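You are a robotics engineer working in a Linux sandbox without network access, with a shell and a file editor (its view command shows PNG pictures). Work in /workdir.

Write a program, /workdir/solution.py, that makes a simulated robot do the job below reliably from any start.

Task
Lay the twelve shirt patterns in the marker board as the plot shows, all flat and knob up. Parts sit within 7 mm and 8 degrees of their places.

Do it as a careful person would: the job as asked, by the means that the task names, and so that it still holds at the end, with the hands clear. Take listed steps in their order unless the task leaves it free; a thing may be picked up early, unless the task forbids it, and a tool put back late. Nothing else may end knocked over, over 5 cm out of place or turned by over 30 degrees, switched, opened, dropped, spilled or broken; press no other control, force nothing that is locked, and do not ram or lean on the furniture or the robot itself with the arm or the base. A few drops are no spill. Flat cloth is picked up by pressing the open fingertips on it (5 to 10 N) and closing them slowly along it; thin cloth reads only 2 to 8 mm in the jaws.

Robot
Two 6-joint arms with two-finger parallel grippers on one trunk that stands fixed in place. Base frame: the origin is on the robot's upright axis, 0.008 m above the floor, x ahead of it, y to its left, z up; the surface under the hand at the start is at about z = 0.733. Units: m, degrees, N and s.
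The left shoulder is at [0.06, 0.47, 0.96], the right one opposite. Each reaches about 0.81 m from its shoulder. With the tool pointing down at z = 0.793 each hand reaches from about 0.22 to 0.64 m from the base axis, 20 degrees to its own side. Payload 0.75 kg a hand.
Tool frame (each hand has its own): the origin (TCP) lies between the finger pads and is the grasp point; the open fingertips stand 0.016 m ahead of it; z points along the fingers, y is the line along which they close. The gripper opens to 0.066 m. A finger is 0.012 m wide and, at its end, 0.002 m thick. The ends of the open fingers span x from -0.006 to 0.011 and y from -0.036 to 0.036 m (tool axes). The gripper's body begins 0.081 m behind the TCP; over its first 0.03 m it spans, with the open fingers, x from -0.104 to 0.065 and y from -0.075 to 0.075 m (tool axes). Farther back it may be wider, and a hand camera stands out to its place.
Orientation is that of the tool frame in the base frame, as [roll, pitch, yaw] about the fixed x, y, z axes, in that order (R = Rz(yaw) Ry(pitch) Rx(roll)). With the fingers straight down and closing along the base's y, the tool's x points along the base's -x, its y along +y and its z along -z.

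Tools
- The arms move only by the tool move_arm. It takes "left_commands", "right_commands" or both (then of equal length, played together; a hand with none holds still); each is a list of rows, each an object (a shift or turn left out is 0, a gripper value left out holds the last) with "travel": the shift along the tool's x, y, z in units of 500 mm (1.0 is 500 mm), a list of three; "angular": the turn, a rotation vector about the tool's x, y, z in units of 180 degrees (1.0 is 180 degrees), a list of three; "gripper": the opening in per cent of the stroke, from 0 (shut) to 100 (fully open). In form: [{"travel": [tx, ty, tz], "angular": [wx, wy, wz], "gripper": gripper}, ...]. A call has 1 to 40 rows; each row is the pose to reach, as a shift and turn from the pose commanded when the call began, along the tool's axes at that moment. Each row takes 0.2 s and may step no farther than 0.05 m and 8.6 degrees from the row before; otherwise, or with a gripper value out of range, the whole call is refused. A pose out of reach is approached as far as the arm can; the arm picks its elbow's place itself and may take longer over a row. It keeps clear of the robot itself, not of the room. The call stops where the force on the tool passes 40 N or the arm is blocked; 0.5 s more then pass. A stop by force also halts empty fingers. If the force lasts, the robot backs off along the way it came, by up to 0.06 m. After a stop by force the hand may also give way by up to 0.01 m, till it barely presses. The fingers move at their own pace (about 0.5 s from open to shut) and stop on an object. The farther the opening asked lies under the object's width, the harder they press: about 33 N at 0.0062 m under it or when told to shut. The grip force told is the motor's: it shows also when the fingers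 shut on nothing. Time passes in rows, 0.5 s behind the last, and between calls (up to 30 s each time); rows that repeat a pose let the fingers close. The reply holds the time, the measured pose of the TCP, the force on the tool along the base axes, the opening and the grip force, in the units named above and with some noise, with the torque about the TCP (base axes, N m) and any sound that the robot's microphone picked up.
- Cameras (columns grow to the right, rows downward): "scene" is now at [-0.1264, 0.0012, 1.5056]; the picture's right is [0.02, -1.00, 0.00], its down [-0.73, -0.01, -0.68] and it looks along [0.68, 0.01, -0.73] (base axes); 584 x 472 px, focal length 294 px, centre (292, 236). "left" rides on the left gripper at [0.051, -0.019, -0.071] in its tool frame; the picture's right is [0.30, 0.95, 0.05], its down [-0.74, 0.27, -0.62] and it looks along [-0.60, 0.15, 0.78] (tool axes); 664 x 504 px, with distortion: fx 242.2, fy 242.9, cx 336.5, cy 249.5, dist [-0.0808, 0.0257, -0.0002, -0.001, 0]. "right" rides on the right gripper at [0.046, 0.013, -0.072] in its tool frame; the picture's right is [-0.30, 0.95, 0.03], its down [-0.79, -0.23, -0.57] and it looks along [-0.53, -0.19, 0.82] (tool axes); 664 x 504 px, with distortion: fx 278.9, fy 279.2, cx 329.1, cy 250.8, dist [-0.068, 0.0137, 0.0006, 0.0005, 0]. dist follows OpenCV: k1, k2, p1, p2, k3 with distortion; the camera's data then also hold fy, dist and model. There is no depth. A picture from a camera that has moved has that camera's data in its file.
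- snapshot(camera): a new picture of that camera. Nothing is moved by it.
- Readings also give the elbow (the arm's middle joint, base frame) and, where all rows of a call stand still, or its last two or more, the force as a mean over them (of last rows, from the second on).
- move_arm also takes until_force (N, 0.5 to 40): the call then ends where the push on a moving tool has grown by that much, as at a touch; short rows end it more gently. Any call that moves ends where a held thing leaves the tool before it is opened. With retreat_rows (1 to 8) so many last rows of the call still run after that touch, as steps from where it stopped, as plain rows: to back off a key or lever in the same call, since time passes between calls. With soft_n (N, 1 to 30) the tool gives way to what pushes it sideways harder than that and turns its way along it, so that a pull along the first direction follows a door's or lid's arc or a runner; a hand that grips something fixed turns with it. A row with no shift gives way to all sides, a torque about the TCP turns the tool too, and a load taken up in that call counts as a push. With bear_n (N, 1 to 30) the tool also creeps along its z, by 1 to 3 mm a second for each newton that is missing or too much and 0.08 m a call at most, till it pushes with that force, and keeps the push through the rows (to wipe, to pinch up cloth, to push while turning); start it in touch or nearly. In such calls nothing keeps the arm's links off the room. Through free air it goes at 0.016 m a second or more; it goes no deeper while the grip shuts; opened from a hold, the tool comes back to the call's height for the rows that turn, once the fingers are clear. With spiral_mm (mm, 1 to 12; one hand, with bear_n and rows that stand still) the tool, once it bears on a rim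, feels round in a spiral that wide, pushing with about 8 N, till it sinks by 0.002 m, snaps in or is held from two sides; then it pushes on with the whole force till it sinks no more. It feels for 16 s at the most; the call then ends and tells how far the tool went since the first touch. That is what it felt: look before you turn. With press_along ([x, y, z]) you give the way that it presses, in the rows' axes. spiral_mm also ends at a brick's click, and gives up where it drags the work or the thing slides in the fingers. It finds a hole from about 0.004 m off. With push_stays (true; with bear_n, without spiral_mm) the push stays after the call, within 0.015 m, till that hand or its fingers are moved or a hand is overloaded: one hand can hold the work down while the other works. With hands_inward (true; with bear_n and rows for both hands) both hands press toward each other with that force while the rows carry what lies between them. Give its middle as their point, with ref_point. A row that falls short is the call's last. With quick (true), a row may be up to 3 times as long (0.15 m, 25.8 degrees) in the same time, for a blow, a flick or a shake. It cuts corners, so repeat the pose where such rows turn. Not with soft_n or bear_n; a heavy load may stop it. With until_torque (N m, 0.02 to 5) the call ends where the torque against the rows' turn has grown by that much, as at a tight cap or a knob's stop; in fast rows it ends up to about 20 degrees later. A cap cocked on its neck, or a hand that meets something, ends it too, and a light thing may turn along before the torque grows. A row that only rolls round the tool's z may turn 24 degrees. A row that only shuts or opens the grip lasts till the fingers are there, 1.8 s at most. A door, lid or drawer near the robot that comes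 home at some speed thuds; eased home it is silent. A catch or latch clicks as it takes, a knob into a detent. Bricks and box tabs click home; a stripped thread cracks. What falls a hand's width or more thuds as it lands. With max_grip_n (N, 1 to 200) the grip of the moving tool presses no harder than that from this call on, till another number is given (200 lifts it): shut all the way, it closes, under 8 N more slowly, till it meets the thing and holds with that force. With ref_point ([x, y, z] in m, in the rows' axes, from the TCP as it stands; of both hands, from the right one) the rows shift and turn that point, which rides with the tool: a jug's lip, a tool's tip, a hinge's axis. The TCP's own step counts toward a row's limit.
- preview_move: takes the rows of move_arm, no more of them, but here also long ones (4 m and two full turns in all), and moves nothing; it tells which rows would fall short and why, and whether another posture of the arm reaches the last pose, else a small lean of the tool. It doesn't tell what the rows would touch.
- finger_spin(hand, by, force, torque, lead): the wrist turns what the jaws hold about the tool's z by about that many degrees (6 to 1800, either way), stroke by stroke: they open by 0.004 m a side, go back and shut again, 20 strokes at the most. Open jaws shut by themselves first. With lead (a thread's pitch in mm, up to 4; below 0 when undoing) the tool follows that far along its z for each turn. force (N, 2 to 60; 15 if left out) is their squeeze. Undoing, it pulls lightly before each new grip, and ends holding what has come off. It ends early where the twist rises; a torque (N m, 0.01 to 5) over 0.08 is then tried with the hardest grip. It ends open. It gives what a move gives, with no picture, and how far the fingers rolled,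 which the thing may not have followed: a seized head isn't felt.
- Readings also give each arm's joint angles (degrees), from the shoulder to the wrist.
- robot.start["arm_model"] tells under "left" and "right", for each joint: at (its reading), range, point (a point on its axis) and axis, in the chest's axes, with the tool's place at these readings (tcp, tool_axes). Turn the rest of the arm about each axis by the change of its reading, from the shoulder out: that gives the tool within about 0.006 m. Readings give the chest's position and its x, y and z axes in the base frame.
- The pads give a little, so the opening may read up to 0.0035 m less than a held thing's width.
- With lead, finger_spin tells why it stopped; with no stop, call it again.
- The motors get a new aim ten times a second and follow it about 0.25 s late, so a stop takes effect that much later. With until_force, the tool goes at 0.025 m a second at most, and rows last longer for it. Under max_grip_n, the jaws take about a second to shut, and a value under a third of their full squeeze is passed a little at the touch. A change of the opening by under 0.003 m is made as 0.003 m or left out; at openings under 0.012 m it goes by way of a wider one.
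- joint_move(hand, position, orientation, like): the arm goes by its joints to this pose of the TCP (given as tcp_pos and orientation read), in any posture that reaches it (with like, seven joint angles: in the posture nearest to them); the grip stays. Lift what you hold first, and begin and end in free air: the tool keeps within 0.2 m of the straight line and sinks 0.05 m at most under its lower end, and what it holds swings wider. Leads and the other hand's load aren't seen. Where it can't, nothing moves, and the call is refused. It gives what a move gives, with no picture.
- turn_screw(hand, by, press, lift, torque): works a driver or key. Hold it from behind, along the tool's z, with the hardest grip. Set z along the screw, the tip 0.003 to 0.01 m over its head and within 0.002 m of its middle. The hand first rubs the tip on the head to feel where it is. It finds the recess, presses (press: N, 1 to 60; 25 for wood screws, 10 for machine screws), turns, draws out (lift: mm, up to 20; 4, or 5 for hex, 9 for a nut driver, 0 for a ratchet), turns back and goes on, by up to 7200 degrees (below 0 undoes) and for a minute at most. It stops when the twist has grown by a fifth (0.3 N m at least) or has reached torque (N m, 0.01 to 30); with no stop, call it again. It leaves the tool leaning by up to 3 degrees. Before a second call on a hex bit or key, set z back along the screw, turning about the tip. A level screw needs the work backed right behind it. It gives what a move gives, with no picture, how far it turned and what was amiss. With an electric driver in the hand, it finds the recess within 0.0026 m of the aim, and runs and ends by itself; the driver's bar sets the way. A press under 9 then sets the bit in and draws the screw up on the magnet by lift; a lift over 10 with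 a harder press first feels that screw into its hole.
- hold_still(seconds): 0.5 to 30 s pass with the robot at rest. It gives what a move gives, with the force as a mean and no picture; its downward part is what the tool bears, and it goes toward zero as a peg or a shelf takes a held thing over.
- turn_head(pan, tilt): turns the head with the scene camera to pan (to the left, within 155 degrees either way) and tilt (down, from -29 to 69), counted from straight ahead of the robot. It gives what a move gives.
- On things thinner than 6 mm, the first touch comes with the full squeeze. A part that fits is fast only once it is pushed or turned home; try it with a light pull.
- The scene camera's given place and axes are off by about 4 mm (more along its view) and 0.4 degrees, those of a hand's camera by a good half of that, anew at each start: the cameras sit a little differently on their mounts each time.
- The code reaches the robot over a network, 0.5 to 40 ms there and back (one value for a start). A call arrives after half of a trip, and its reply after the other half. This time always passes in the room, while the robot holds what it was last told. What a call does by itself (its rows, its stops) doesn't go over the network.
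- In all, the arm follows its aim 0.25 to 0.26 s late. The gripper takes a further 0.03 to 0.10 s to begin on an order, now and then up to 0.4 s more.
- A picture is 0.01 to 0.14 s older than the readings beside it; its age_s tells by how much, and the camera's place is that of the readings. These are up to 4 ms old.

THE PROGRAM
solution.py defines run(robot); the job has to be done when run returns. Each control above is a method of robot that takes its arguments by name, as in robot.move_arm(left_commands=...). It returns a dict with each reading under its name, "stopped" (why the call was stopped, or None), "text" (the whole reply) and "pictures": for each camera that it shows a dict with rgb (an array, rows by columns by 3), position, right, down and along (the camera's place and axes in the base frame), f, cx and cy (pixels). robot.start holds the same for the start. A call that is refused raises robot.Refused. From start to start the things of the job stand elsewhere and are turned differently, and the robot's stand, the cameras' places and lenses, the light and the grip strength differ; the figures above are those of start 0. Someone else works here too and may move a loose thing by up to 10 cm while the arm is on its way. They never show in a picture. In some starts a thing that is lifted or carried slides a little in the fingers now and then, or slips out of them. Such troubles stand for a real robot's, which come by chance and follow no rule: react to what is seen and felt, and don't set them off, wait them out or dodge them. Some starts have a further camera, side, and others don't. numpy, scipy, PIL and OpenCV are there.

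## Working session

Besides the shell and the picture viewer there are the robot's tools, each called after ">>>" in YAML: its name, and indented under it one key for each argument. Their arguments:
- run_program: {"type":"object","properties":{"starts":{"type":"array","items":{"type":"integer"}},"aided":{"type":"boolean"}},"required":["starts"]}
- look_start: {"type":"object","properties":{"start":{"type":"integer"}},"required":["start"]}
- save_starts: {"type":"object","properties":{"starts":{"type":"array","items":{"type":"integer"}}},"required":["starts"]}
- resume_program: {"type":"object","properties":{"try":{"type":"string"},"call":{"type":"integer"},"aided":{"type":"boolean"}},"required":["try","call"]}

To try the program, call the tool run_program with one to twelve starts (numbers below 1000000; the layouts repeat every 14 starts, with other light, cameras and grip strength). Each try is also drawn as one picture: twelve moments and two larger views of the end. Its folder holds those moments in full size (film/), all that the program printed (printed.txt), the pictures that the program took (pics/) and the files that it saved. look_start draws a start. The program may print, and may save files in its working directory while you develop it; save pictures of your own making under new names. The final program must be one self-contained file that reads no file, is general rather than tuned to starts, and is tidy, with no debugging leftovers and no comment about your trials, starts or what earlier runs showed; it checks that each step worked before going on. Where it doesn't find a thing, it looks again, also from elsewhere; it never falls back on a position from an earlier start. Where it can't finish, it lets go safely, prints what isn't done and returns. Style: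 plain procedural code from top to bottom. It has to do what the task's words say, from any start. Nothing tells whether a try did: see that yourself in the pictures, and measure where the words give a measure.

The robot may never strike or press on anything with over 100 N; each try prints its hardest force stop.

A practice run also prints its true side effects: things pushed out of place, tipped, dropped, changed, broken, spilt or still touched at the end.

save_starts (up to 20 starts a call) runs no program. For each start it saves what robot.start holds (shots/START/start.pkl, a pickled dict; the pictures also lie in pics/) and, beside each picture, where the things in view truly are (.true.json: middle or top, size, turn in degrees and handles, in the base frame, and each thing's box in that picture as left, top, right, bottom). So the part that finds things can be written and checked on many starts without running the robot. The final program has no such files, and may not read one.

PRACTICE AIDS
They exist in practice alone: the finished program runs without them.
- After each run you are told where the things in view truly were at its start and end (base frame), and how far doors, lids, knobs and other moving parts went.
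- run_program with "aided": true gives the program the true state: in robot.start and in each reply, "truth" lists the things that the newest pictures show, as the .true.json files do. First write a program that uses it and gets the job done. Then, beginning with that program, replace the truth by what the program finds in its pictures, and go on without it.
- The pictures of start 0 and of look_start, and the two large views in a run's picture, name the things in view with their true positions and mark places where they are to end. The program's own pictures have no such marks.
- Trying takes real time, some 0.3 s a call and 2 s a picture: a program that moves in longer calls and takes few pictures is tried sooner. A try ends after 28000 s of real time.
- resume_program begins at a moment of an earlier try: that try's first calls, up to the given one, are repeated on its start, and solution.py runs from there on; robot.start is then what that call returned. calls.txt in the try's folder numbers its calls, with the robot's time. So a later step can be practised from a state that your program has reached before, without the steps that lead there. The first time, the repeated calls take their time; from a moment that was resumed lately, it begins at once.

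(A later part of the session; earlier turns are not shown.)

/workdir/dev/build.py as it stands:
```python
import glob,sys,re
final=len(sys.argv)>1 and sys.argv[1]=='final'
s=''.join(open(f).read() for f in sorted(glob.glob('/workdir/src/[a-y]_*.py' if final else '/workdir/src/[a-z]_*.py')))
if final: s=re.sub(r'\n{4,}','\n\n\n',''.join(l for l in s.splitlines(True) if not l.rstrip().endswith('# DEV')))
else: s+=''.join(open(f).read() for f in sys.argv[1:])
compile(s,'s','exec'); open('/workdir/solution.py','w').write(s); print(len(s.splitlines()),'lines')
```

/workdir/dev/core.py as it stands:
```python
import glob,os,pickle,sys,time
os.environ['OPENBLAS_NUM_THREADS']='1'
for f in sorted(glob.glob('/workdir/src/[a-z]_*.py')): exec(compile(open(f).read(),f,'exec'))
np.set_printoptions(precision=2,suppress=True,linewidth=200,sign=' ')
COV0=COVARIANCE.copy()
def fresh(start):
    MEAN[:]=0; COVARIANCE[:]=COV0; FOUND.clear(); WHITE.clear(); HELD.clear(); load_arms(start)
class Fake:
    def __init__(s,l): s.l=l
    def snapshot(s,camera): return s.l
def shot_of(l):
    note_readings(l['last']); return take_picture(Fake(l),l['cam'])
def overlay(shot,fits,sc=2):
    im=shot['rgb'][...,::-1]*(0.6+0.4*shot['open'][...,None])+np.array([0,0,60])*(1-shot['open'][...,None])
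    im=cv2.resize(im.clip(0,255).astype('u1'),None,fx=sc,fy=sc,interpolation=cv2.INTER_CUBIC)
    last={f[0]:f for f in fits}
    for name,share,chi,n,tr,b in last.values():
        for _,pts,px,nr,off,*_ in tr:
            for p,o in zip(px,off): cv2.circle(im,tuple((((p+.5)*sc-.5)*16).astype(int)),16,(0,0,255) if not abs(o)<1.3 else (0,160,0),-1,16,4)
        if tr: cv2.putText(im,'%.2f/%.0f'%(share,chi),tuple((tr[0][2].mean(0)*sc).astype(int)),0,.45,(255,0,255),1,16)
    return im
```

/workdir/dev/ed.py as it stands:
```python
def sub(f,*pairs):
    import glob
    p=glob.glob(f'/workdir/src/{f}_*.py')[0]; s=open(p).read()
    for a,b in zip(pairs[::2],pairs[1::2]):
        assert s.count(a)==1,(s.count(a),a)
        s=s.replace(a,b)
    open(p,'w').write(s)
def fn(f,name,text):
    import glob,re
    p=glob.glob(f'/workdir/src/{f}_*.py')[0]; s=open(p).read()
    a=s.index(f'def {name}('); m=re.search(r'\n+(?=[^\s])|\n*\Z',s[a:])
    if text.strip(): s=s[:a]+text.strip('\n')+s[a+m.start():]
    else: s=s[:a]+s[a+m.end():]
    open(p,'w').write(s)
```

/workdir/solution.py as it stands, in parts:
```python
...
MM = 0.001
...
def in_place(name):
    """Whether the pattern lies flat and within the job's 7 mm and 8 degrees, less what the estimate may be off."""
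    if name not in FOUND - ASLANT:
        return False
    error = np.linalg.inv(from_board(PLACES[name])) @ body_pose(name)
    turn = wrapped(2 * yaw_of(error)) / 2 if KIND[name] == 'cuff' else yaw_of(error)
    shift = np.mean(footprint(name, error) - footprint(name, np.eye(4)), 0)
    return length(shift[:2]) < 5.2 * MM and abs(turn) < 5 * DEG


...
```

>>> run_program:
  starts: [405,313,101]
  aided: true

```text
start 405: the program ran to its end; ended at 977 s after 613 calls; force stops 0; side effects: none; picture: runs/024_start405/film.png
truly, at the start (base frame, m): back pattern middle [0.558, 0.294, 0.746], turned -142.0 degrees; front pattern middle [0.242, -0.185, 0.746], turned -94.0 degrees; front pattern middle [0.416, 0.307, 0.746], turned 76.0 degrees; sleeve pattern middle [0.539, -0.272, 0.746], turned 94.0 degrees; sleeve pattern middle [0.412, -0.208, 0.746], turned -71.0 degrees; yoke pattern middle [0.471, -0.451, 0.746], turned -84.0 degrees; collar pattern middle [0.387, -0.395, 0.746], turned 28.0 degrees; collar stand pattern middle [0.243, 0.242, 0.746], turned -75.0 degrees; cuff pattern middle [0.386, 0.495, 0.746], turned 70.0 degrees; cuff pattern middle [0.312, 0.378, 0.746], turned 134.0 degrees; pocket pattern middle [0.496, 0.516, 0.746], turned 44.0 degrees; pocket pattern middle [0.347, 0.426, 0.746], turned 66.0 degrees; marker plot middle [0.723, -0.045, 0.866], turned -86.0 degrees
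truly, at the end (base frame, m): back pattern middle [0.349, 0.121, 0.757], turned -94.0 degrees; front pattern middle [0.446, 0.115, 0.757], turned -93.0 degrees; front pattern middle [0.511, 0.113, 0.757], turned 86.0 degrees; sleeve pattern middle [0.403, -0.021, 0.757], turned 87.0 degrees; sleeve pattern middle [0.323, -0.018, 0.757], turned -93.0 degrees; yoke pattern middle [0.461, -0.011, 0.757], turned -91.0 degrees; collar pattern middle [0.483, -0.011, 0.757], turned -93.0 degrees; collar stand pattern middle [0.5, -0.013, 0.757], turned -93.0 degrees; cuff pattern middle [0.521, -0.044, 0.757], turned -93.0 degrees; cuff pattern middle [0.525, 0.011, 0.757], turned -93.0 degrees; pocket pattern middle [0.456, -0.074, 0.757], turned -94.0 degrees; pocket pattern middle [0.491, -0.078, 0.757], turned -94.0 degrees; overlock thread cone middle [0.411, -0.786, 0.791], turned -94.0 degrees; cone dish middle [0.317, -0.781, 0.745], turned -94.0 degrees
All twelve patterns lie flat in their places.
calls 613 cpu 79 79 SPOILT cuff 1; 175 FAILED collar stand F F F; 234 SPOILT collar stand; 325 SPOILT sleeve 1; 330 RELAY sleeve 1; 507 SPOILT left front; 550 RELAY left front

start 313: the program ran to its end; ended at 979 s after 613 calls; force stops 0; side effects: none; picture: runs/024_start313/film.png
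truly, at the start (base frame, m): back pattern middle [0.48, 0.337, 0.746], turned 115.0 degrees; front pattern middle [0.581, -0.323, 0.746], turned 78.0 degrees; front pattern middle [0.298, 0.14, 0.746], turned 10.0 degrees; sleeve pattern middle [0.318, -0.296, 0.746], turned 91.0 degrees; sleeve pattern middle [0.438, -0.404, 0.746], turned -96.0 degrees; yoke pattern middle [0.593, -0.467, 0.746], turned -21.0 degrees; collar pattern middle [0.261, 0.024, 0.746], turned 85.0 degrees; collar stand pattern middle [0.471, -0.573, 0.746], turned 89.0 degrees; cuff pattern middle [0.565, 0.124, 0.746], turned -103.0 degrees; cuff pattern middle [0.708, 0.196, 0.746], turned 131.0 degrees; pocket pattern middle [0.494, 0.183, 0.746], turned -116.0 degrees; pocket pattern middle [0.293, 0.287, 0.746], turned 8.0 degrees
truly, at the end (base frame, m): back pattern middle [0.377, -0.016, 0.756], turned -88.0 degrees; front pattern middle [0.467, -0.012, 0.756], turned -88.0 degrees; front pattern middle [0.53, -0.011, 0.756], turned 92.0 degrees; sleeve pattern middle [0.362, -0.152, 0.756], turned -86.0 degrees; sleeve pattern middle [0.438, -0.146, 0.756], turned 93.0 degrees; yoke pattern middle [0.492, -0.13, 0.756], turned -88.0 degrees; collar pattern middle [0.514, -0.13, 0.756], turned -87.0 degrees; collar stand pattern middle [0.532, -0.128, 0.756], turned -88.0 degrees; cuff pattern middle [0.554, -0.11, 0.756], turned 92.0 degrees; cuff pattern middle [0.556, -0.161, 0.756], turned -88.0 degrees; pocket pattern middle [0.494, -0.189, 0.756], turned -88.0 degrees; pocket pattern middle [0.529, -0.191, 0.756], turned -88.0 degrees
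The sleeve 1 slipped out of the fingers.
All twelve patterns lie flat in their places.
calls 613 cpu 76 254 SPOILT cuff 1; 259 RELAY cuff 1; 314 SPOILT collar stand; 462 STOP stopped in row 6 (right hand): the held thing left the tool; the commanded pose is now the measured one; 462 FAILED sleeve 1 T T F; 499 SPOILT sleeve 1; 528 SPOILT left front; 536 RELAY left front

start 101: the program ran to its end; ended at 844 s after 536 calls; force stops 0; side effects: none; picture: runs/024_start101/film.png
truly, at the start (base frame, m): back pattern middle [0.538, 0.431, 0.744], turned -163.0 degrees; front pattern middle [0.445, -0.177, 0.744], turned -98.0 degrees; front pattern middle [0.32, -0.191, 0.744], turned 103.0 degrees; sleeve pattern middle [0.327, 0.472, 0.744], turned 143.0 degrees; sleeve pattern middle [0.565, -0.345, 0.744], turned 36.0 degrees; yoke pattern middle [0.26, 0.282, 0.744], turned 109.0 degrees; collar pattern middle [0.412, -0.342, 0.744], turned 88.0 degrees; collar stand pattern middle [0.373, -0.367, 0.744], turned 94.0 degrees; cuff pattern middle [0.654, 0.493, 0.744], turned -100.0 degrees; cuff pattern middle [0.608, 0.193, 0.744], turned -96.0 degrees; pocket pattern middle [0.532, 0.307, 0.744], turned -93.0 degrees; pocket pattern middle [0.313, 0.285, 0.744], turned 18.0 degrees
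truly, at the end (base frame, m): back pattern middle [0.362, 0.147, 0.754], turned -87.0 degrees; front pattern middle [0.458, 0.152, 0.754], turned -87.0 degrees; front pattern middle [0.526, 0.157, 0.754], turned 93.0 degrees; sleeve pattern middle [0.434, 0.01, 0.754], turned 93.0 degrees; sleeve pattern middle [0.353, 0.003, 0.754], turned -87.0 degrees; yoke pattern middle [0.491, 0.024, 0.754], turned -87.0 degrees; collar pattern middle [0.513, 0.028, 0.754], turned -88.0 degrees; collar stand pattern middle [0.53, 0.029, 0.754], turned -87.0 degrees; cuff pattern middle [0.556, -0.004, 0.754], turned -87.0 degrees; cuff pattern middle [0.553, 0.056, 0.754], turned -87.0 degrees; pocket pattern middle [0.527, -0.037, 0.754], turned -87.0 degrees; pocket pattern middle [0.492, -0.039, 0.754], turned -87.0 degrees; cone dish middle [0.433, -0.754, 0.742], turned -87.0 degrees; overlock thread cone middle [0.527, -0.749, 0.791], turned -87.0 degrees
All twelve patterns lie flat in their places.
calls 536 cpu 72 154 SPOILT cuff 1; 185 SPOILT collar stand; 282 SPOILT sleeve 1; 287 RELAY sleeve 1; 343 FAILED right front F F F; 470 SPOILT left front; 477 RELAY left front
```

```bash
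cd /workdir/dev; python3 hs.py 024; python3 lg.py 024_start405 28 60 1 | grep -E 'find|missing|plan'| cut -c1-200; python3 lg.py 024_start405 165 200 1 | cut -c1-200; for s in 405 313 101; do python3 lg.py 024_start$s | grep -E 'laid' | sed 's/err.*off//' | tr '\n' ';'; echo; done
```

```text
start101 setup 32 40 board 0.97/0.99 fing 6 6 plot 0.81 plans 17 ex 1 rounds 2 [] off 3.6 1.5 settle 1.2 laid 14
start313 setup 32 45 board 0.99/0.97 fing 6 6 plot 0.76 plans 19 ex 1 rounds 2 [('back',)] off 5.0 2.3 settle 1.3 laid 14
start405 setup 32 54 board 0.97/0.98 fing 6 6 plot 0.82 plans 19 ex 1 rounds 2 [] off 4.2 2.3 settle 1.1 laid 16
32 missing pocket 2
32  fits boad:99/0 back:97/0 left:77/2 rigt:95/0 sle1:98/0 sle2:98/0 yoke:96/0 colr:73/0 cold:92/1 cuf2:89/0 find back:93 find left front:90 find right front:92 find sleeve 1:85 find sleeve 2:82 find 
35  fits boad:98/0 left:100/4 sle1:99/5 sle2:100/3 colr:90/0 find pocket 2:36
38  fits boad:100/2 rigt:100/1 cold:95/2 cuf1:95/2 cuf2:100/2 poc1:97/1 find pocket 2:8
43  fits boad:98/0 back:95/0 sle1:100/4 find pocket 2:15
46  fits boad:91/0 back:100/6 left:87/4 left:88/1 cold:95/6 cuf1:98/6 cuf2:90/3 poc1:100/8 find pocket 2:51
48  fits boad:99/2 back:100/1 find pocket 2:18
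54 plan cuff 1 left -36 210 0.96 1.43 None
54  fits boad:90/1 back:97/1 sle1:96/7 cuf1:98/1 cuf2:100/0 poc1:98/0 poc2:100/1 find pocket 2:88
56  fits rigt:98/1 poc1:96/3 cuf1:99/0 find cuff 1:90
165  fits boad:94/0 cuf2:96/0 cuf1:100/1 poc1:100/0
168  fits boad:98/0 cuf1:100/1 cuf2:100/0 poc1:100/0
170 flat cuff 2 -0.17 0.09 1.00 1.00
170 laid cuff 2 err [-0.41 -1.09 -0.89] -0.2 tilt 0/0.0 z [0.746, 0.767] off [-3.55 0.38] 0.6
170 pack 1.28 [-0.90 -4.20] [-1.50 1.50] [0.00 0.00]
170 plan collar stand left -10 75 0.36 5.14 [0.37 0.03]
170 route 0.11
170  fits boad:96/0 cuf1:96/1 cuf2:100/0 cuf2:100/0
173  fits boad:98/1 back:86/0 back:86/0 rigt:90/0 cold:97/1 find collar stand:74
174 settled 0 0.97 True
175 FAILED collar stand False False False
175  fits boad:100/0 back:95/0 rigt:93/0 cold:0/0 cold:0/0
176 route 0.01
178 route 0.08
178  fits boad:99/0 back:80/1 back:96/2 rigt:86/1 rigt:97/0
180 route 0.06
180  fits boad:100/0
182 route 0.06
182  fits boad:100/0 rigt:95/4 sle1:95/4 sle2:95/0 cuf1:86/3 cuf1:87/2 cuf2:60/0 cuf2:76/6 poc1:90/3 poc2:75/0 poc2:76/0
184 route 0.14
184  fits boad:97/1 back:86/2 back:85/1 rigt:88/3 rigt:93/0
187 examined collar stand [0.24 0.17 0.74] 6.25 0.94 0.87 0.75 True True
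187 plan collar stand left 12 270 0.43 5.25 [0.37 -0.00]
187 route 0.04
187  fits cold:95/4
189  fits boad:100/0 left:94/0 cold:99/0
192 settled 2 0.89 True
193  fits cold:98/1
195 settled 1 0.76 True
196 pregrip collar stand err [0.08 0.06 0.36] -0.6 tilt 0/2.2 z [0.736, 0.757]
196  fits cold:95/1
197 grip 10.50
199 route 0.05
199  fits boad:100/0 cold:92/2
84 laid cuff 1  [-4.90 1.35] -0.2;111 laid pocket 1  [1.53 2.73] -0.0;138 laid pocket 2  [0.30 2.75] -0.1;170 laid cuff 2  [-3.55 0.38] 0.6;239 laid collar stand  [0.35 -4.04] 0.3;268 laid collar  [-0.47 -3.02] 0.3;300 laid yoke  [1.12 -1.98] 2.4;330 laid sleeve 1  [0.20 -4.17] -0.0;359 laid sleeve 1  [-0.43 -1.71] 0.8;398 laid right front  [2.44 1.62] 0.2;431 laid right front  [-0.29 2.13] -0.0;458 laid sleeve 2  [0.86 -0.57] 0.1;512 laid left front  [-0.41 -3.52] 0.1;550 laid cuff 1  [-1.35 -0.50] 0.1;579 laid left front  [0.14 2.49] 0.2;605 laid back  [-0.30 0.17] -0.2;
98 laid cuff 2  [1.68 1.90] -0.2;152 laid pocket 1  [0.96 4.05] 0.3;203 laid pocket 2  [-3.50 1.28] 0.2;259 laid cuff 1  [-4.45 -0.54] -0.4;290 laid cuff 1  [1.76 1.15] -0.3;319 laid collar stand  [-0.52 -3.73] -0.1;350 laid collar  [-0.00 -4.93] 1.2;380 laid yoke  [-1.15 -3.40] 0.3;414 laid sleeve 2  [-1.43 -3.63] 0.9;451 laid right front  [-0.50 0.92] -0.0;504 laid sleeve 1  [2.05 -3.02] 1.6;533 laid left front  [-1.66 -3.44] -0.4;566 laid left front  [-1.45 1.59] 0.3;609 laid back  [-0.51 0.24] -0.0;
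67 laid cuff 2  [1.21 0.89] 0.1;97 laid pocket 2  [0.71 2.09] -0.1;128 laid pocket 1  [0.45 2.10] -0.2;159 laid cuff 1  [-3.74 0.31] 0.3;190 laid collar stand  [0.32 -4.11] -0.4;222 laid collar  [-0.31 -2.91] -0.6;255 laid yoke  [2.87 -1.06] -0.0;287 laid sleeve 1  [-0.43 -4.15] 0.1;313 laid sleeve 1  [-1.33 -0.29] 0.2;385 laid right front  [-1.77 1.34] 0.0;421 laid sleeve 2  [0.86 0.99] 0.2;475 laid left front  [0.16 -3.71] -0.1;503 laid left front  [-0.19 1.03] -0.2;532 laid back  [-0.51 0.22] -0.1;
```

```bash
cd /workdir/dev; python3 - <<'E'
from ed import *
sub('f','< 5.2 * MM and','< 4.8 * MM and')
E
python3 build.py final; awk 'length>120' ../solution.py; python3 build.py; rm -rf src_025; cp -r ../src src_025
```

```text
1519 lines
1590 lines
```

>>> run_program:
  starts: [504,505,506,507,508,509,510,511,512,513,514,515]
  aided: true

```text
start 504: the program ran to its end; ended at 916 s after 555 calls; force stops 0; side effects: none; picture: runs/025_start504/film.png
truly, at the start (base frame, m): back pattern middle [0.524, 0.354, 0.742], turned -51.0 degrees; front pattern middle [0.236, -0.344, 0.742], turned -92.0 degrees; front pattern middle [0.57, -0.176, 0.742], turned -123.0 degrees; sleeve pattern middle [0.367, 0.337, 0.742], turned 97.0 degrees; sleeve pattern middle [0.35, -0.142, 0.742], turned 122.0 degrees; yoke pattern middle [0.274, 0.138, 0.742], turned -94.0 degrees; collar pattern middle [0.436, -0.407, 0.742], turned 104.0 degrees; collar stand pattern middle [0.494, -0.37, 0.742], turned -68.0 degrees; cuff pattern middle [0.627, 0.483, 0.742], turned -100.0 degrees; cuff pattern middle [0.276, 0.374, 0.742], turned 92.0 degrees; pocket pattern middle [0.425, 0.436, 0.742], turned 65.0 degrees; pocket pattern middle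 [0.301, 0.467, 0.742], turned -178.0 degrees
truly, at the end (base frame, m): back pattern middle [0.375, 0.123, 0.751], turned -95.0 degrees; front pattern middle [0.465, 0.117, 0.751], turned -95.0 degrees; front pattern middle [0.525, 0.109, 0.751], turned 85.0 degrees; sleeve pattern middle [0.349, -0.006, 0.751], turned -95.0 degrees; sleeve pattern middle [0.423, -0.009, 0.751], turned 85.0 degrees; yoke pattern middle [0.478, -0.004, 0.751], turned -95.0 degrees; collar pattern middle [0.501, -0.003, 0.751], turned -95.0 degrees; collar stand pattern middle [0.518, -0.005, 0.751], turned -95.0 degrees; cuff pattern middle [0.538, 0.012, 0.751], turned -95.0 degrees; cuff pattern middle [0.533, -0.037, 0.751], turned -94.0 degrees; pocket pattern middle [0.5, -0.062, 0.751], turned -95.0 degrees; pocket pattern middle [0.47, -0.06, 0.751], turned -95.0 degrees; overlock thread cone middle [0.414, -0.779, 0.791], turned -95.0 degrees; cone dish middle [0.32, -0.773, 0.742], turned -95.0 degrees
The back slipped out of the fingers.
All twelve patterns lie flat in their places.
calls 555 cpu 62 126 FAILED pocket 2 T F F; 471 STOP stopped in row 7 (left hand): the held thing left the tool; the commanded pose is now the measured one; 471 FAILED back T T F

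start 505: the program ran to its end; ended at 989 s after 562 calls; force stops 0; side effects: none; picture: runs/025_start505/film.png
truly, at the start (base frame, m): back pattern middle [0.49, 0.303, 0.742], turned 95.0 degrees; front pattern middle [0.361, -0.322, 0.742], turned 126.0 degrees; front pattern middle [0.303, 0.197, 0.742], turned 70.0 degrees; sleeve pattern middle [0.598, -0.271, 0.742], turned -103.0 degrees; sleeve pattern middle [0.485, -0.238, 0.742], turned -69.0 degrees; yoke pattern middle [0.522, -0.477, 0.742], turned 38.0 degrees; collar pattern middle [0.345, 0.323, 0.742], turned -4.0 degrees; cuff pattern middle [0.37, 0.451, 0.742], turned 154.0 degrees; cuff pattern middle [0.456, 0.432, 0.742], turned 124.0 degrees; pocket pattern middle [0.292, 0.367, 0.742], turned 88.0 degrees; pocket pattern middle [0.305, -0.028, 0.742], turned 66.0 degrees
truly, at the end (base frame, m): back pattern middle [0.405, 0.016, 0.751], turned -83.0 degrees; front pattern middle [0.492, 0.027, 0.751], turned -83.0 degrees; front pattern middle [0.551, 0.034, 0.751], turned 98.0 degrees; sleeve pattern middle [0.479, -0.104, 0.751], turned 97.0 degrees; sleeve pattern middle [0.406, -0.114, 0.751], turned -83.0 degrees; yoke pattern middle [0.531, -0.085, 0.751], turned -83.0 degrees; collar pattern middle [0.553, -0.081, 0.751], turned -83.0 degrees; collar stand pattern middle [0.569, -0.08, 0.751], turned -83.0 degrees; cuff pattern middle [0.582, -0.058, 0.751], turned 97.0 degrees; cuff pattern middle [0.59, -0.106, 0.751], turned 98.0 degrees; pocket pattern middle [0.565, -0.138, 0.751], turned -83.0 degrees; pocket pattern middle [0.534, -0.142, 0.751], turned -83.0 degrees
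All twelve patterns lie flat in their places.
calls 562 cpu 65 270 STOP joint 6 at its end (1 ; 270 FAILED collar stand F F F

start 506: the program ran to its end; ended at 899 s after 562 calls; force stops 0; side effects: none; picture: runs/025_start506/film.png
truly, at the start (base frame, m): back pattern middle [0.592, -0.238, 0.745], turned 21.0 degrees; front pattern middle [0.325, -0.309, 0.745], turned -55.0 degrees; front pattern middle [0.316, 0.176, 0.745], turned 13.0 degrees; sleeve pattern middle [0.481, 0.294, 0.745], turned 22.0 degrees; sleeve pattern middle [0.46, -0.291, 0.745], turned -92.0 degrees; yoke pattern middle [0.222, 0.307, 0.745], turned 73.0 degrees; collar pattern middle [0.48, -0.4, 0.745], turned -151.0 degrees; collar stand pattern middle [0.751, -0.263, 0.745], turned 166.0 degrees; cuff pattern middle [0.2, 0.395, 0.745], turned 5.0 degrees; cuff pattern middle [0.422, 0.385, 0.745], turned 128.0 degrees; pocket pattern middle [0.251, 0.457, 0.745], turned 89.0 degrees; pocket pattern middle [0.562, 0.372, 0.745], turned -51.0 degrees
truly, at the end (base frame, m): back pattern middle [0.372, 0.033, 0.755], turned -82.0 degrees; front pattern middle [0.458, 0.047, 0.755], turned -82.0 degrees; front pattern middle [0.518, 0.055, 0.755], turned 98.0 degrees; sleeve pattern middle [0.375, -0.096, 0.755], turned -82.0 degrees; sleeve pattern middle [0.45, -0.085, 0.755], turned 98.0 degrees; yoke pattern middle [0.5, -0.064, 0.755], turned -82.0 degrees; collar pattern middle [0.52, -0.063, 0.755], turned -81.0 degrees; collar stand pattern middle [0.538, -0.059, 0.755], turned -82.0 degrees; cuff pattern middle [0.559, -0.085, 0.755], turned 98.0 degrees; cuff pattern middle [0.552, -0.037, 0.755], turned -82.0 degrees; pocket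 pattern middle [0.505, -0.122, 0.755], turned -82.0 degrees; pocket pattern middle [0.536, -0.118, 0.755], turned -82.0 degrees
All twelve patterns lie flat in their places.
calls 562 cpu 61

start 507: the program ran to its end; ended at 755 s after 471 calls; force stops 0; side effects: none; picture: runs/025_start507/film.png
truly, at the start (base frame, m): back pattern middle [0.538, 0.431, 0.744], turned -163.0 degrees; front pattern middle [0.445, -0.177, 0.744], turned -98.0 degrees; front pattern middle [0.32, -0.191, 0.744], turned 103.0 degrees; sleeve pattern middle [0.327, 0.472, 0.744], turned 143.0 degrees; sleeve pattern middle [0.565, -0.345, 0.744], turned 36.0 degrees; yoke pattern middle [0.26, 0.282, 0.744], turned 109.0 degrees; collar pattern middle [0.412, -0.342, 0.744], turned 88.0 degrees; collar stand pattern middle [0.373, -0.367, 0.744], turned 94.0 degrees; cuff pattern middle [0.654, 0.493, 0.744], turned -100.0 degrees; cuff pattern middle [0.608, 0.193, 0.744], turned -96.0 degrees; pocket pattern middle [0.532, 0.307, 0.744], turned -93.0 degrees; pocket pattern middle [0.313, 0.285, 0.744], turned 18.0 degrees
truly, at the end (base frame, m): back pattern middle [0.362, 0.147, 0.754], turned -87.0 degrees; front pattern middle [0.46, 0.152, 0.754], turned -87.0 degrees; front pattern middle [0.527, 0.154, 0.754], turned 93.0 degrees; sleeve pattern middle [0.355, 0.002, 0.754], turned -87.0 degrees; sleeve pattern middle [0.438, 0.008, 0.754], turned 93.0 degrees; yoke pattern middle [0.494, 0.024, 0.754], turned -89.0 degrees; collar pattern middle [0.519, 0.029, 0.754], turned -88.0 degrees; collar stand pattern middle [0.536, 0.028, 0.754], turned -87.0 degrees; cuff pattern middle [0.557, -0.003, 0.754], turned -87.0 degrees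; cuff pattern middle [0.554, 0.05, 0.754], turned -87.0 degrees; pocket pattern middle [0.527, -0.038, 0.754], turned -86.0 degrees; pocket pattern middle [0.493, -0.038, 0.754], turned -87.0 degrees; cone dish middle [0.433, -0.754, 0.742], turned -87.0 degrees; overlock thread cone middle [0.527, -0.749, 0.791], turned -87.0 degrees
All twelve patterns lie flat in their places.
calls 471 cpu 53 114 FAILED pocket 1 T F F

start 508: the program ran to its end; ended at 1111 s after 650 calls; force stops 0; side effects: none; picture: runs/025_start508/film.png
truly, at the start (base frame, m): back pattern middle [0.683, 0.271, 0.743], turned 125.0 degrees; front pattern middle [0.557, -0.24, 0.743], turned -53.0 degrees; front pattern middle [0.518, 0.28, 0.743], turned 52.0 degrees; sleeve pattern middle [0.291, -0.235, 0.743], turned 88.0 degrees; sleeve pattern middle [0.41, -0.243, 0.743], turned -97.0 degrees; yoke pattern middle [0.384, -0.354, 0.743], turned 37.0 degrees; collar pattern middle [0.254, -0.409, 0.743], turned 61.0 degrees; collar stand pattern middle [0.323, 0.165, 0.743], turned 102.0 degrees; cuff pattern middle [0.575, 0.404, 0.743], turned -12.0 degrees; cuff pattern middle [0.373, 0.375, 0.743], turned -86.0 degrees; pocket pattern middle [0.37, 0.291, 0.743], turned -55.0 degrees; pocket pattern middle [0.416, 0.433, 0.743], turned -107.0 degrees
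truly, at the end (base frame, m): back pattern middle [0.429, 0.09, 0.752], turned -101.0 degrees; front pattern middle [0.517, 0.071, 0.752], turned -101.0 degrees; front pattern middle [0.577, 0.058, 0.752], turned 78.0 degrees; sleeve pattern middle [0.462, -0.049, 0.752], turned 78.0 degrees; sleeve pattern middle [0.388, -0.036, 0.752], turned -102.0 degrees; yoke pattern middle [0.519, -0.048, 0.752], turned -103.0 degrees; collar pattern middle [0.539, -0.052, 0.752], turned -102.0 degrees; collar stand pattern middle [0.557, -0.056, 0.752], turned -102.0 degrees; cuff pattern middle [0.576, -0.041, 0.752], turned -102.0 degrees; cuff pattern middle [0.566, -0.09, 0.752], turned -102.0 degrees; pocket pattern middle [0.534, -0.11, 0.752], turned -101.0 degrees; pocket pattern middle [0.502, -0.105, 0.752], turned -103.0 degrees; overlock thread cone middle [0.357, -0.811, 0.788], turned -102.0 degrees
All twelve patterns lie flat in their places.
calls 650 cpu 75 110 FAILED pocket 1 F F F; 313 FAILED collar stand F F F

start 509: the program ran to its end; ended at 927 s after 599 calls; force stops 0; side effects: none; picture: runs/025_start509/film.png
truly, at the start (base frame, m): back pattern middle [0.48, 0.337, 0.746], turned 115.0 degrees; front pattern middle [0.581, -0.323, 0.746], turned 78.0 degrees; front pattern middle [0.298, 0.14, 0.746], turned 10.0 degrees; sleeve pattern middle [0.318, -0.296, 0.746], turned 91.0 degrees; sleeve pattern middle [0.438, -0.404, 0.746], turned -96.0 degrees; yoke pattern middle [0.593, -0.467, 0.746], turned -21.0 degrees; collar pattern middle [0.261, 0.024, 0.746], turned 85.0 degrees; collar stand pattern middle [0.471, -0.573, 0.746], turned 89.0 degrees; cuff pattern middle [0.565, 0.124, 0.746], turned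 -103.0 degrees; cuff pattern middle [0.708, 0.196, 0.746], turned 131.0 degrees; pocket pattern middle [0.494, 0.183, 0.746], turned -116.0 degrees; pocket pattern middle [0.293, 0.287, 0.746], turned 8.0 degrees
truly, at the end (base frame, m): back pattern middle [0.377, -0.017, 0.756], turned -88.0 degrees; front pattern middle [0.468, -0.015, 0.756], turned -88.0 degrees; front pattern middle [0.531, -0.013, 0.756], turned 92.0 degrees; sleeve pattern middle [0.367, -0.151, 0.756], turned -88.0 degrees; sleeve pattern middle [0.444, -0.148, 0.756], turned 92.0 degrees; yoke pattern middle [0.499, -0.132, 0.756], turned -88.0 degrees; collar pattern middle [0.519, -0.13, 0.756], turned -88.0 degrees; collar stand pattern middle [0.539, -0.131, 0.756], turned -88.0 degrees; cuff pattern middle [0.556, -0.161, 0.756], turned 92.0 degrees; cuff pattern middle [0.555, -0.109, 0.756], turned -88.0 degrees; pocket pattern middle [0.528, -0.191, 0.756], turned -88.0 degrees; pocket pattern middle [0.493, -0.19, 0.756], turned -88.0 degrees
All twelve patterns lie flat in their places.
calls 599 cpu 61 414 FAILED right front T T T

start 510: the program ran to its end; ended at 971 s after 578 calls; force stops 0; side effects: none; picture: runs/025_start510/film.png
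truly, at the start (base frame, m): back pattern middle [0.55, 0.304, 0.747], turned -78.0 degrees; front pattern middle [0.49, 0.477, 0.747], turned -1.0 degrees; front pattern middle [0.365, -0.309, 0.747], turned 97.0 degrees; sleeve pattern middle [0.638, -0.412, 0.747], turned -122.0 degrees; sleeve pattern middle [0.527, -0.243, 0.747], turned -68.0 degrees; yoke pattern middle [0.681, -0.214, 0.747], turned -18.0 degrees; collar pattern middle [0.424, 0.246, 0.747], turned -180.0 degrees; collar stand pattern middle [0.443, -0.417, 0.747], turned -172.0 degrees; cuff pattern middle [0.323, 0.139, 0.747], turned -68.0 degrees; cuff pattern middle [0.609, 0.519, 0.747], turned 125.0 degrees; pocket pattern middle [0.541, 0.184, 0.747], turned 28.0 degrees; pocket pattern middle [0.689, 0.308, 0.747], turned -17.0 degrees
truly, at the end (base frame, m): back pattern middle [0.435, 0.073, 0.757], turned -90.0 degrees; front pattern middle [0.528, 0.073, 0.757], turned -90.0 degrees; front pattern middle [0.591, 0.072, 0.757], turned 90.0 degrees; sleeve pattern middle [0.497, -0.061, 0.757], turned 89.0 degrees; sleeve pattern middle [0.419, -0.062, 0.757], turned -90.0 degrees; yoke pattern middle [0.554, -0.049, 0.757], turned -90.0 degrees; collar pattern middle [0.576, -0.05, 0.757], turned -90.0 degrees; collar stand pattern middle [0.592, -0.047, 0.757], turned -90.0 degrees; cuff pattern middle [0.611, -0.079, 0.757], turned -90.0 degrees; cuff pattern middle [0.612, -0.026, 0.757], turned 89.0 degrees; pocket pattern middle [0.549, -0.109, 0.757], turned -91.0 degrees; pocket pattern middle [0.583, -0.11, 0.757], turned -90.0 degrees
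All twelve patterns lie flat in their places.
calls 578 cpu 63 400 FAILED sleeve 2 T F F

start 511: the program ran to its end; ended at 1090 s after 599 calls; force stops 0; side effects: none; picture: runs/025_start511/film.png
truly, at the start (base frame, m): back pattern middle [0.706, -0.186, 0.741], turned 2.0 degrees; front pattern middle [0.575, 0.394, 0.741], turned -165.0 degrees; front pattern middle [0.376, 0.321, 0.741], turned 80.0 degrees; sleeve pattern middle [0.333, -0.204, 0.741], turned 82.0 degrees; sleeve pattern middle [0.459, -0.132, 0.741], turned 3.0 degrees; yoke pattern middle [0.295, 0.325, 0.741], turned -130.0 degrees; collar pattern middle [0.317, -0.424, 0.741], turned 75.0 degrees; collar stand pattern middle [0.632, -0.322, 0.741], turned 113.0 degrees; cuff pattern middle [0.469, 0.47, 0.741], turned -30.0 degrees; cuff pattern middle [0.618, 0.272, 0.741], turned 161.0 degrees; pocket pattern middle [0.318, 0.493, 0.741], turned 108.0 degrees; pocket pattern middle [0.64, 0.503, 0.741], turned -123.0 degrees
truly, at the end (base frame, m): back pattern middle [0.387, 0.141, 0.752], turned -91.0 degrees; front pattern middle [0.486, 0.14, 0.752], turned -91.0 degrees; front pattern middle [0.552, 0.136, 0.752], turned 88.0 degrees; sleeve pattern middle [0.451, -0.001, 0.752], turned 88.0 degrees; sleeve pattern middle [0.369, 0.0, 0.752], turned -92.0 degrees; yoke pattern middle [0.51, 0.011, 0.752], turned -91.0 degrees; collar pattern middle [0.534, 0.01, 0.752], turned -92.0 degrees; collar stand pattern middle [0.55, 0.008, 0.752], turned -91.0 degrees; cuff pattern middle [0.571, 0.031, 0.752], turned 88.0 degrees; cuff pattern middle [0.569, -0.022, 0.752], turned 89.0 degrees; pocket pattern middle [0.538, -0.054, 0.752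], turned -92.0 degrees; pocket pattern middle [0.502, -0.053, 0.752], turned -91.0 degrees; overlock thread cone middle [0.483, -0.763, 0.786], turned -92.0 degrees; cone dish middle [0.389, -0.762, 0.74], turned -92.0 degrees
All twelve patterns lie flat in their places.
calls 599 cpu 75 121 FAILED pocket 1 T F F; 132 FAILED pocket 1 T T T; 166 FAILED pocket 1 F F F; 172 FAILED pocket 1 F F F; 178 FAILED pocket 1 F F F; 184 FAILED pocket 1 F F F

start 512: the program ran to its end; ended at 922 s after 565 calls; force stops 0; side effects: none; picture: runs/025_start512/film.png
truly, at the start (base frame, m): back pattern middle [0.67, 0.438, 0.747], turned 107.0 degrees; front pattern middle [0.401, 0.224, 0.747], turned -145.0 degrees; front pattern middle [0.369, -0.357, 0.747], turned -108.0 degrees; sleeve pattern middle [0.557, -0.27, 0.747], turned -56.0 degrees; sleeve pattern middle [0.25, -0.285, 0.747], turned 67.0 degrees; yoke pattern middle [0.263, 0.303, 0.747], turned 162.0 degrees; collar pattern middle [0.554, -0.39, 0.747], turned 142.0 degrees; collar stand pattern middle [0.404, -0.467, 0.747], turned -20.0 degrees; cuff pattern middle [0.502, 0.416, 0.747], turned -37.0 degrees; cuff pattern middle [0.39, 0.313, 0.747], turned -78.0 degrees; pocket pattern middle [0.574, 0.21, 0.747], turned -89.0 degrees; pocket pattern middle [0.32, 0.472, 0.747], turned -75.0 degrees
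truly, at the end (base frame, m): back pattern middle [0.366, 0.065, 0.757], turned -93.0 degrees; front pattern middle [0.456, 0.06, 0.757], turned -93.0 degrees; front pattern middle [0.52, 0.057, 0.757], turned 87.0 degrees; sleeve pattern middle [0.422, -0.069, 0.757], turned 87.0 degrees; sleeve pattern middle [0.345, -0.067, 0.757], turned -93.0 degrees; yoke pattern middle [0.479, -0.059, 0.757], turned -93.0 degrees; collar pattern middle [0.499, -0.062, 0.757], turned -93.0 degrees; collar stand pattern middle [0.515, -0.061, 0.757], turned -93.0 degrees; cuff pattern middle [0.534, -0.041, 0.757], turned -93.0 degrees; cuff pattern middle [0.531, -0.09, 0.757], turned 87.0 degrees; pocket pattern middle [0.502, -0.12, 0.757], turned -92.0 degrees; pocket pattern middle [0.47, -0.119, 0.757], turned -93.0 degrees
All twelve patterns lie flat in their places.
calls 565 cpu 65

start 513: the program ran to its end; ended at 858 s after 535 calls; force stops 0; side effects: none; picture: runs/025_start513/film.png
truly, at the start (base frame, m): back pattern middle [0.715, 0.326, 0.743], turned 6.0 degrees; front pattern middle [0.29, -0.264, 0.743], turned 99.0 degrees; front pattern middle [0.312, -0.508, 0.743], turned 60.0 degrees; sleeve pattern middle [0.417, 0.219, 0.743], turned 60.0 degrees; sleeve pattern middle [0.42, -0.269, 0.743], turned 83.0 degrees; yoke pattern middle [0.271, 0.032, 0.743], turned 80.0 degrees; collar pattern middle [0.517, -0.422, 0.743], turned 24.0 degrees; collar stand pattern middle [0.496, -0.497, 0.743], turned -2.0 degrees; cuff pattern middle [0.623, 0.091, 0.743], turned 80.0 degrees; cuff pattern middle [0.312, 0.137, 0.743], turned -70.0 degrees; pocket pattern middle [0.366, 0.47, 0.743], turned -100.0 degrees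; pocket pattern middle [0.322, 0.242, 0.743], turned 76.0 degrees
truly, at the end (base frame, m): back pattern middle [0.395, 0.022, 0.752], turned -92.0 degrees; front pattern middle [0.485, 0.019, 0.752], turned -92.0 degrees; front pattern middle [0.547, 0.018, 0.752], turned 89.0 degrees; sleeve pattern middle [0.376, -0.108, 0.752], turned -92.0 degrees; sleeve pattern middle [0.453, -0.111, 0.752], turned 88.0 degrees; yoke pattern middle [0.509, -0.1, 0.752], turned -93.0 degrees; collar pattern middle [0.53, -0.099, 0.752], turned -92.0 degrees; collar stand pattern middle [0.546, -0.1, 0.752], turned -92.0 degrees; cuff pattern middle [0.563, -0.132, 0.752], turned -93.0 degrees; cuff pattern middle [0.563, -0.081, 0.752], turned -92.0 degrees; pocket pattern middle [0.499, -0.158, 0.752], turned -92.0 degrees; pocket pattern middle [0.533, -0.16, 0.752], turned -92.0 degrees
All twelve patterns lie flat in their places.
calls 535 cpu 59 112 FAILED pocket 1 T F F

start 514: the program ran to its end; ended at 844 s after 513 calls; force stops 0; side effects: none; picture: runs/025_start514/film.png
truly, at the start (base frame, m): back pattern middle [0.639, 0.413, 0.741], turned 52.0 degrees; front pattern middle [0.306, -0.43, 0.741], turned 95.0 degrees; front pattern middle [0.485, -0.467, 0.741], turned -11.0 degrees; sleeve pattern middle [0.413, 0.33, 0.741], turned 171.0 degrees; sleeve pattern middle [0.383, -0.232, 0.741], turned -177.0 degrees; yoke pattern middle [0.651, -0.216, 0.741], turned -23.0 degrees; collar pattern middle [0.632, -0.365, 0.741], turned -179.0 degrees; collar stand pattern middle [0.315, 0.277, 0.741], turned 95.0 degrees; cuff pattern middle [0.614, 0.171, 0.741], turned 36.0 degrees; cuff pattern middle [0.329,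 0.454, 0.741], turned 86.0 degrees; pocket pattern middle [0.249, 0.31, 0.741], turned 19.0 degrees; pocket pattern middle [0.271, 0.432, 0.741], turned -148.0 degrees
truly, at the end (base frame, m): back pattern middle [0.366, 0.078, 0.751], turned -86.0 degrees; front pattern middle [0.459, 0.086, 0.751], turned -85.0 degrees; front pattern middle [0.522, 0.09, 0.751], turned 95.0 degrees; sleeve pattern middle [0.363, -0.06, 0.751], turned -85.0 degrees; sleeve pattern middle [0.44, -0.051, 0.751], turned 95.0 degrees; yoke pattern middle [0.497, -0.031, 0.751], turned -85.0 degrees; collar pattern middle [0.518, -0.029, 0.751], turned -85.0 degrees; collar stand pattern middle [0.535, -0.03, 0.751], turned -86.0 degrees; cuff pattern middle [0.552, -0.007, 0.751], turned 95.0 degrees; cuff pattern middle [0.555, -0.059, 0.751], turned -85.0 degrees; pocket pattern middle [0.53, -0.092, 0.751], turned -86.0 degrees; pocket pattern middle [0.496, -0.095, 0.751], turned -86.0 degrees
All twelve patterns lie flat in their places.
calls 513 cpu 60 199 FAILED cuff 2 F F F

start 515: the program ran to its end; ended at 930 s after 521 calls; force stops 0; side effects: none; picture: runs/025_start515/film.png
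truly, at the start (base frame, m): back pattern middle [0.587, 0.395, 0.74], turned 164.0 degrees; front pattern middle [0.386, 0.328, 0.74], turned 97.0 degrees; front pattern middle [0.345, -0.171, 0.74], turned 104.0 degrees; sleeve pattern middle [0.388, -0.392, 0.74], turned -138.0 degrees; sleeve pattern middle [0.474, -0.158, 0.74], turned 147.0 degrees; yoke pattern middle [0.645, -0.136, 0.74], turned -67.0 degrees; collar pattern middle [0.299, 0.368, 0.74], turned 98.0 degrees; collar stand pattern middle [0.718, -0.355, 0.74], turned -68.0 degrees; cuff pattern middle [0.667, 0.207, 0.74], turned -27.0 degrees; cuff pattern middle [0.473, 0.654, 0.74], turned -117.0 degrees; pocket pattern middle [0.346, 0.468, 0.74], turned -102.0 degrees; pocket pattern middle [0.425, 0.444, 0.74], turned -65.0 degrees
truly, at the end (base frame, m): back pattern middle [0.415, 0.15, 0.75], turned -88.0 degrees; front pattern middle [0.509, 0.155, 0.75], turned -88.0 degrees; front pattern middle [0.576, 0.156, 0.75], turned 92.0 degrees; sleeve pattern middle [0.406, 0.011, 0.75], turned -88.0 degrees; sleeve pattern middle [0.485, 0.016, 0.75], turned 92.0 degrees; yoke pattern middle [0.542, 0.033, 0.75], turned -88.0 degrees; collar pattern middle [0.566, 0.031, 0.75], turned -88.0 degrees; collar stand pattern middle [0.584, 0.034, 0.75], turned -88.0 degrees; cuff pattern middle [0.602, 0.001, 0.75], turned -88.0 degrees; cuff pattern middle [0.601, 0.053, 0.75], turned 91.0 degrees; pocket pattern middle [0.573, -0.03, 0.75], turned -88.0 degrees; pocket pattern middle [0.54, -0.032, 0.75], turned -88.0 degrees
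All twelve patterns lie flat in their places.
calls 521 cpu 59
```

```bash
cd /workdir/dev; python3 hs.py 025; python3 lg.py 025_start511 117 215 1 | grep -v route | cut -c1-150;  python3 lg.py 025_start511 show 130 132 166 172
```

```text
start504 setup 32 58 board 0.96/0.97 fing 6 6 plot 0.88 plans 17 ex 1 rounds 2 [] off 3.1 0.5 settle 1.3 laid 13
start505 setup 32 82 board 0.97/0.99 fing 6 5 plot 0.77 plans 18 ex 0 rounds 1 [] off 3.3 1.8 settle 1.1 laid 12
start506 setup 32 46 board 0.98/0.99 fing 6 6 plot 0.88 plans 18 ex 0 rounds 1 [] off 3.3 2.8 settle 1.2 laid 12
start507 setup 32 50 board 0.98/0.99 fing 6 6 plot 0.79 plans 15 ex 0 rounds 1 [] off 4.4 1.6 settle 1.1 laid 12
start508 setup 32 54 board 0.96/1.00 fing 6 6 plot 0.84 plans 21 ex 2 rounds 1 [] off 3.2 1.3 settle 1.2 laid 13
start509 setup 32 45 board 1.00/0.99 fing 5 6 plot 0.85 plans 18 ex 0 rounds 1 [] off 4.1 1.3 settle 1.4 laid 13
start510 setup 32 58 board 0.97/0.98 fing 6 6 plot 0.73 plans 19 ex 0 rounds 1 [] off 3.0 0.3 settle 1.1 laid 12
start511 setup 32 52 board 0.93/0.97 fing 6 6 plot 0.79 plans 22 ex 1 rounds 1 [] off 4.7 0.4 settle 1.2 laid 13
start512 setup 32 56 board 0.95/0.98 fing 6 6 plot 0.76 plans 16 ex 0 rounds 1 [] off 3.4 1.1 settle 1.4 laid 13
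start513 setup 32 50 board 0.99/0.98 fing 6 6 plot 0.74 plans 17 ex 0 rounds 1 [] off 3.6 1.5 settle 1.3 laid 12
start514 setup 32 38 board 0.98/0.94 fing 6 6 plot 0.85 plans 17 ex 1 rounds 1 [] off 4.0 2.0 settle 1.0 laid 12
start515 setup 32 74 board 0.95/0.98 fing 6 6 plot 0.73 plans 14 ex 0 rounds 1 [] off 4.1 0.9 settle 1.3 laid 12
118 flat cuff 2 0.11 0.45 1.00 1.00
118 laid cuff 2 err [2.06 -8.01 1.38] 179.2 tilt 0/0.0 z [0.741, 0.762] off [1.46 1.12] 0.5
118 plan pocket 1 left -42 210 1.87 3.21 None
118  fits boad:98/0 sle2:97/1 cuf2:100/1 cuf2:100/0
121 FAILED pocket 1 True False False
121 plan pocket 1 left -42 210 1.67 3.25 None
121  fits boad:100/0 rigt:100/5 yoke:98/1 cuf1:100/3 poc1:100/1 find pocket 1:89
123  fits rigt:100/1 cuf1:96/0 poc1:100/2 find pocket 1:88
124 settled 0 1.02 True
125  fits poc1:100/4
128 settled 2 0.75 True
129 pregrip pocket 1 err [10.29 -7.27 2.06] -0.8 tilt 0/0.0 z [0.731, 0.752]
129  fits poc1:98/3
130 grip 10.90
132 FAILED pocket 1 True True True
132  fits poc1:42/0 poc1:42/0
134  fits poc1:42/0 poc1:41/0
135 settled 1 0.76 True
136  fits poc1:42/0 poc1:94/0
138 settled 2 0.93 False
141  fits poc1:98/0
143 flat pocket 1 -1.09 -0.70 -3.00 1.00
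143 put pocket 1 err [10.40 -7.52 1.96] -1.0 tilt 0/0.0 z [0.731, 0.752]
143 plan pocket 1 left 0 300 0.22 5.09 [0.37 0.03]
143  fits rigt:100/0 cuf1:97/0 poc1:100/2 poc1:100/2
145  fits poc1:100/2 find pocket 1:88
146 settled 0 0.93 True
147  fits poc1:97/3
148 settled 0 0.98 True
149 pregrip pocket 1 err [10.40 -6.96 1.95] -0.9 tilt 0/0.0 z [0.731, 0.752]
149  fits poc1:93/3
150 grip 10.90
152  fits poc1:88/1 poc1:88/0
154  fits boad:97/0 poc1:96/10
155 settled 1 1.78 True
156  fits boad:100/0 poc1:93/8
158 settled 2 1.66 False
161  fits boad:95/0 back:88/0 back:88/0 sle2:58/0 sle2:58/0 poc1:100/0
163 flat pocket 1 0.03 0.14 31.00 1.00
163 put pocket 1 err [3.39 -5.52 1.12] -0.8 tilt 0/0.0 z [0.741, 0.762]
163 plan pocket 1 right -20 285 0.44 0.52 None
163  fits boad:100/0 back:93/0 sle2:86/4 sle2:86/2 cold:98/0 cuf2:98/1 poc1:100/1 poc1:100/1
166 FAILED pocket 1 False False False
166  fits boad:100/0 sle1:100/0 sle2:96/0 find pocket 1:17
169 plan pocket 1 right 22 120 0.83 0.83 None
169  fits boad:99/0 rigt:96/1 sle1:100/0 sle2:82/2 sle2:97/1 yoke:99/0 cuf1:97/0 cuf2:98/0 poc1:100/0 find pocket 1:94
172 FAILED pocket 1 False False False
172  fits boad:98/1 rigt:70/1 rigt:82/2 yoke:97/0
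175 plan pocket 1 right -20 300 2.09 0.65 None
175  fits boad:100/0 rigt:95/5 sle1:100/0 sle2:95/1 yoke:99/0 cuf1:81/0 cuf1:84/0 cuf2:99/0 poc1:100/0 find pocket 1:94
178 FAILED pocket 1 False False False
178  fits boad:100/0 sle1:98/0 sle2:91/13 find pocket 1:7
181 plan pocket 1 right 22 90 1.82 1.05 None
181  fits boad:99/0 rigt:92/1 sle1:100/1 sle2:100/2 yoke:99/0 cuf2:99/0 poc1:100/0 find pocket 1:94
184 FAILED pocket 1 False False False
184  fits boad:99/0 left:91/0 rigt:77/1 rigt:78/0 yoke:97/0 cuf1:87/7 cuf1:85/4
187 plan pocket 1 right -29 255 1.95 1.38 None
187  fits boad:100/0 rigt:94/1 sle1:100/0 sle2:97/1 yoke:99/0 cuf2:98/0 poc1:100/0 find pocket 1:93
190  fits boad:100/3 sle1:98/0 cuf2:100/5 poc1:100/0 find pocket 1:95
191 settled 0 1.91 True
192  fits boad:100/0 poc1:100/0
195 settled 2 0.36 True
196 pregrip pocket 1 err [3.38 -5.49 1.23] -0.8 tilt 0/0.0 z [0.741, 0.762]
196  fits boad:100/0 poc1:100/0
197 grip 10.80
199  fits boad:100/1 poc1:100/0
202 pack 4.00 [-2.40 0.00] [0.90 2.10] [0.00 0.00]
202  fits boad:100/1 poc1:100/1 sle2:100/13 cuf2:100/4
203 settled 1 0.33 True
204 pack 4.00 [-2.40 0.00] [0.90 2.10] [0.00 0.00]
204  fits boad:97/0 poc1:100/0 sle2:100/1 cuf2:98/0
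205 settled 1 0.86 True
206 pack 4.00 [-2.40 0.00] [0.90 2.10] [0.00 0.00]
206  fits boad:95/1 poc1:100/0 sle2:100/0 cuf2:99/0
207 settled 1 0.54 True
209 settled 0 0.98 False
209  fits boad:98/1 poc1:100/0 sle2:100/1 cuf2:98/0
210 settled 1 0.82 False
211  fits boad:100/0 poc1:100/0 sle2:100/0 cuf2:100/0
214  fits boad:100/0 sle2:100/0 cuf2:98/0 poc1:100/0
```

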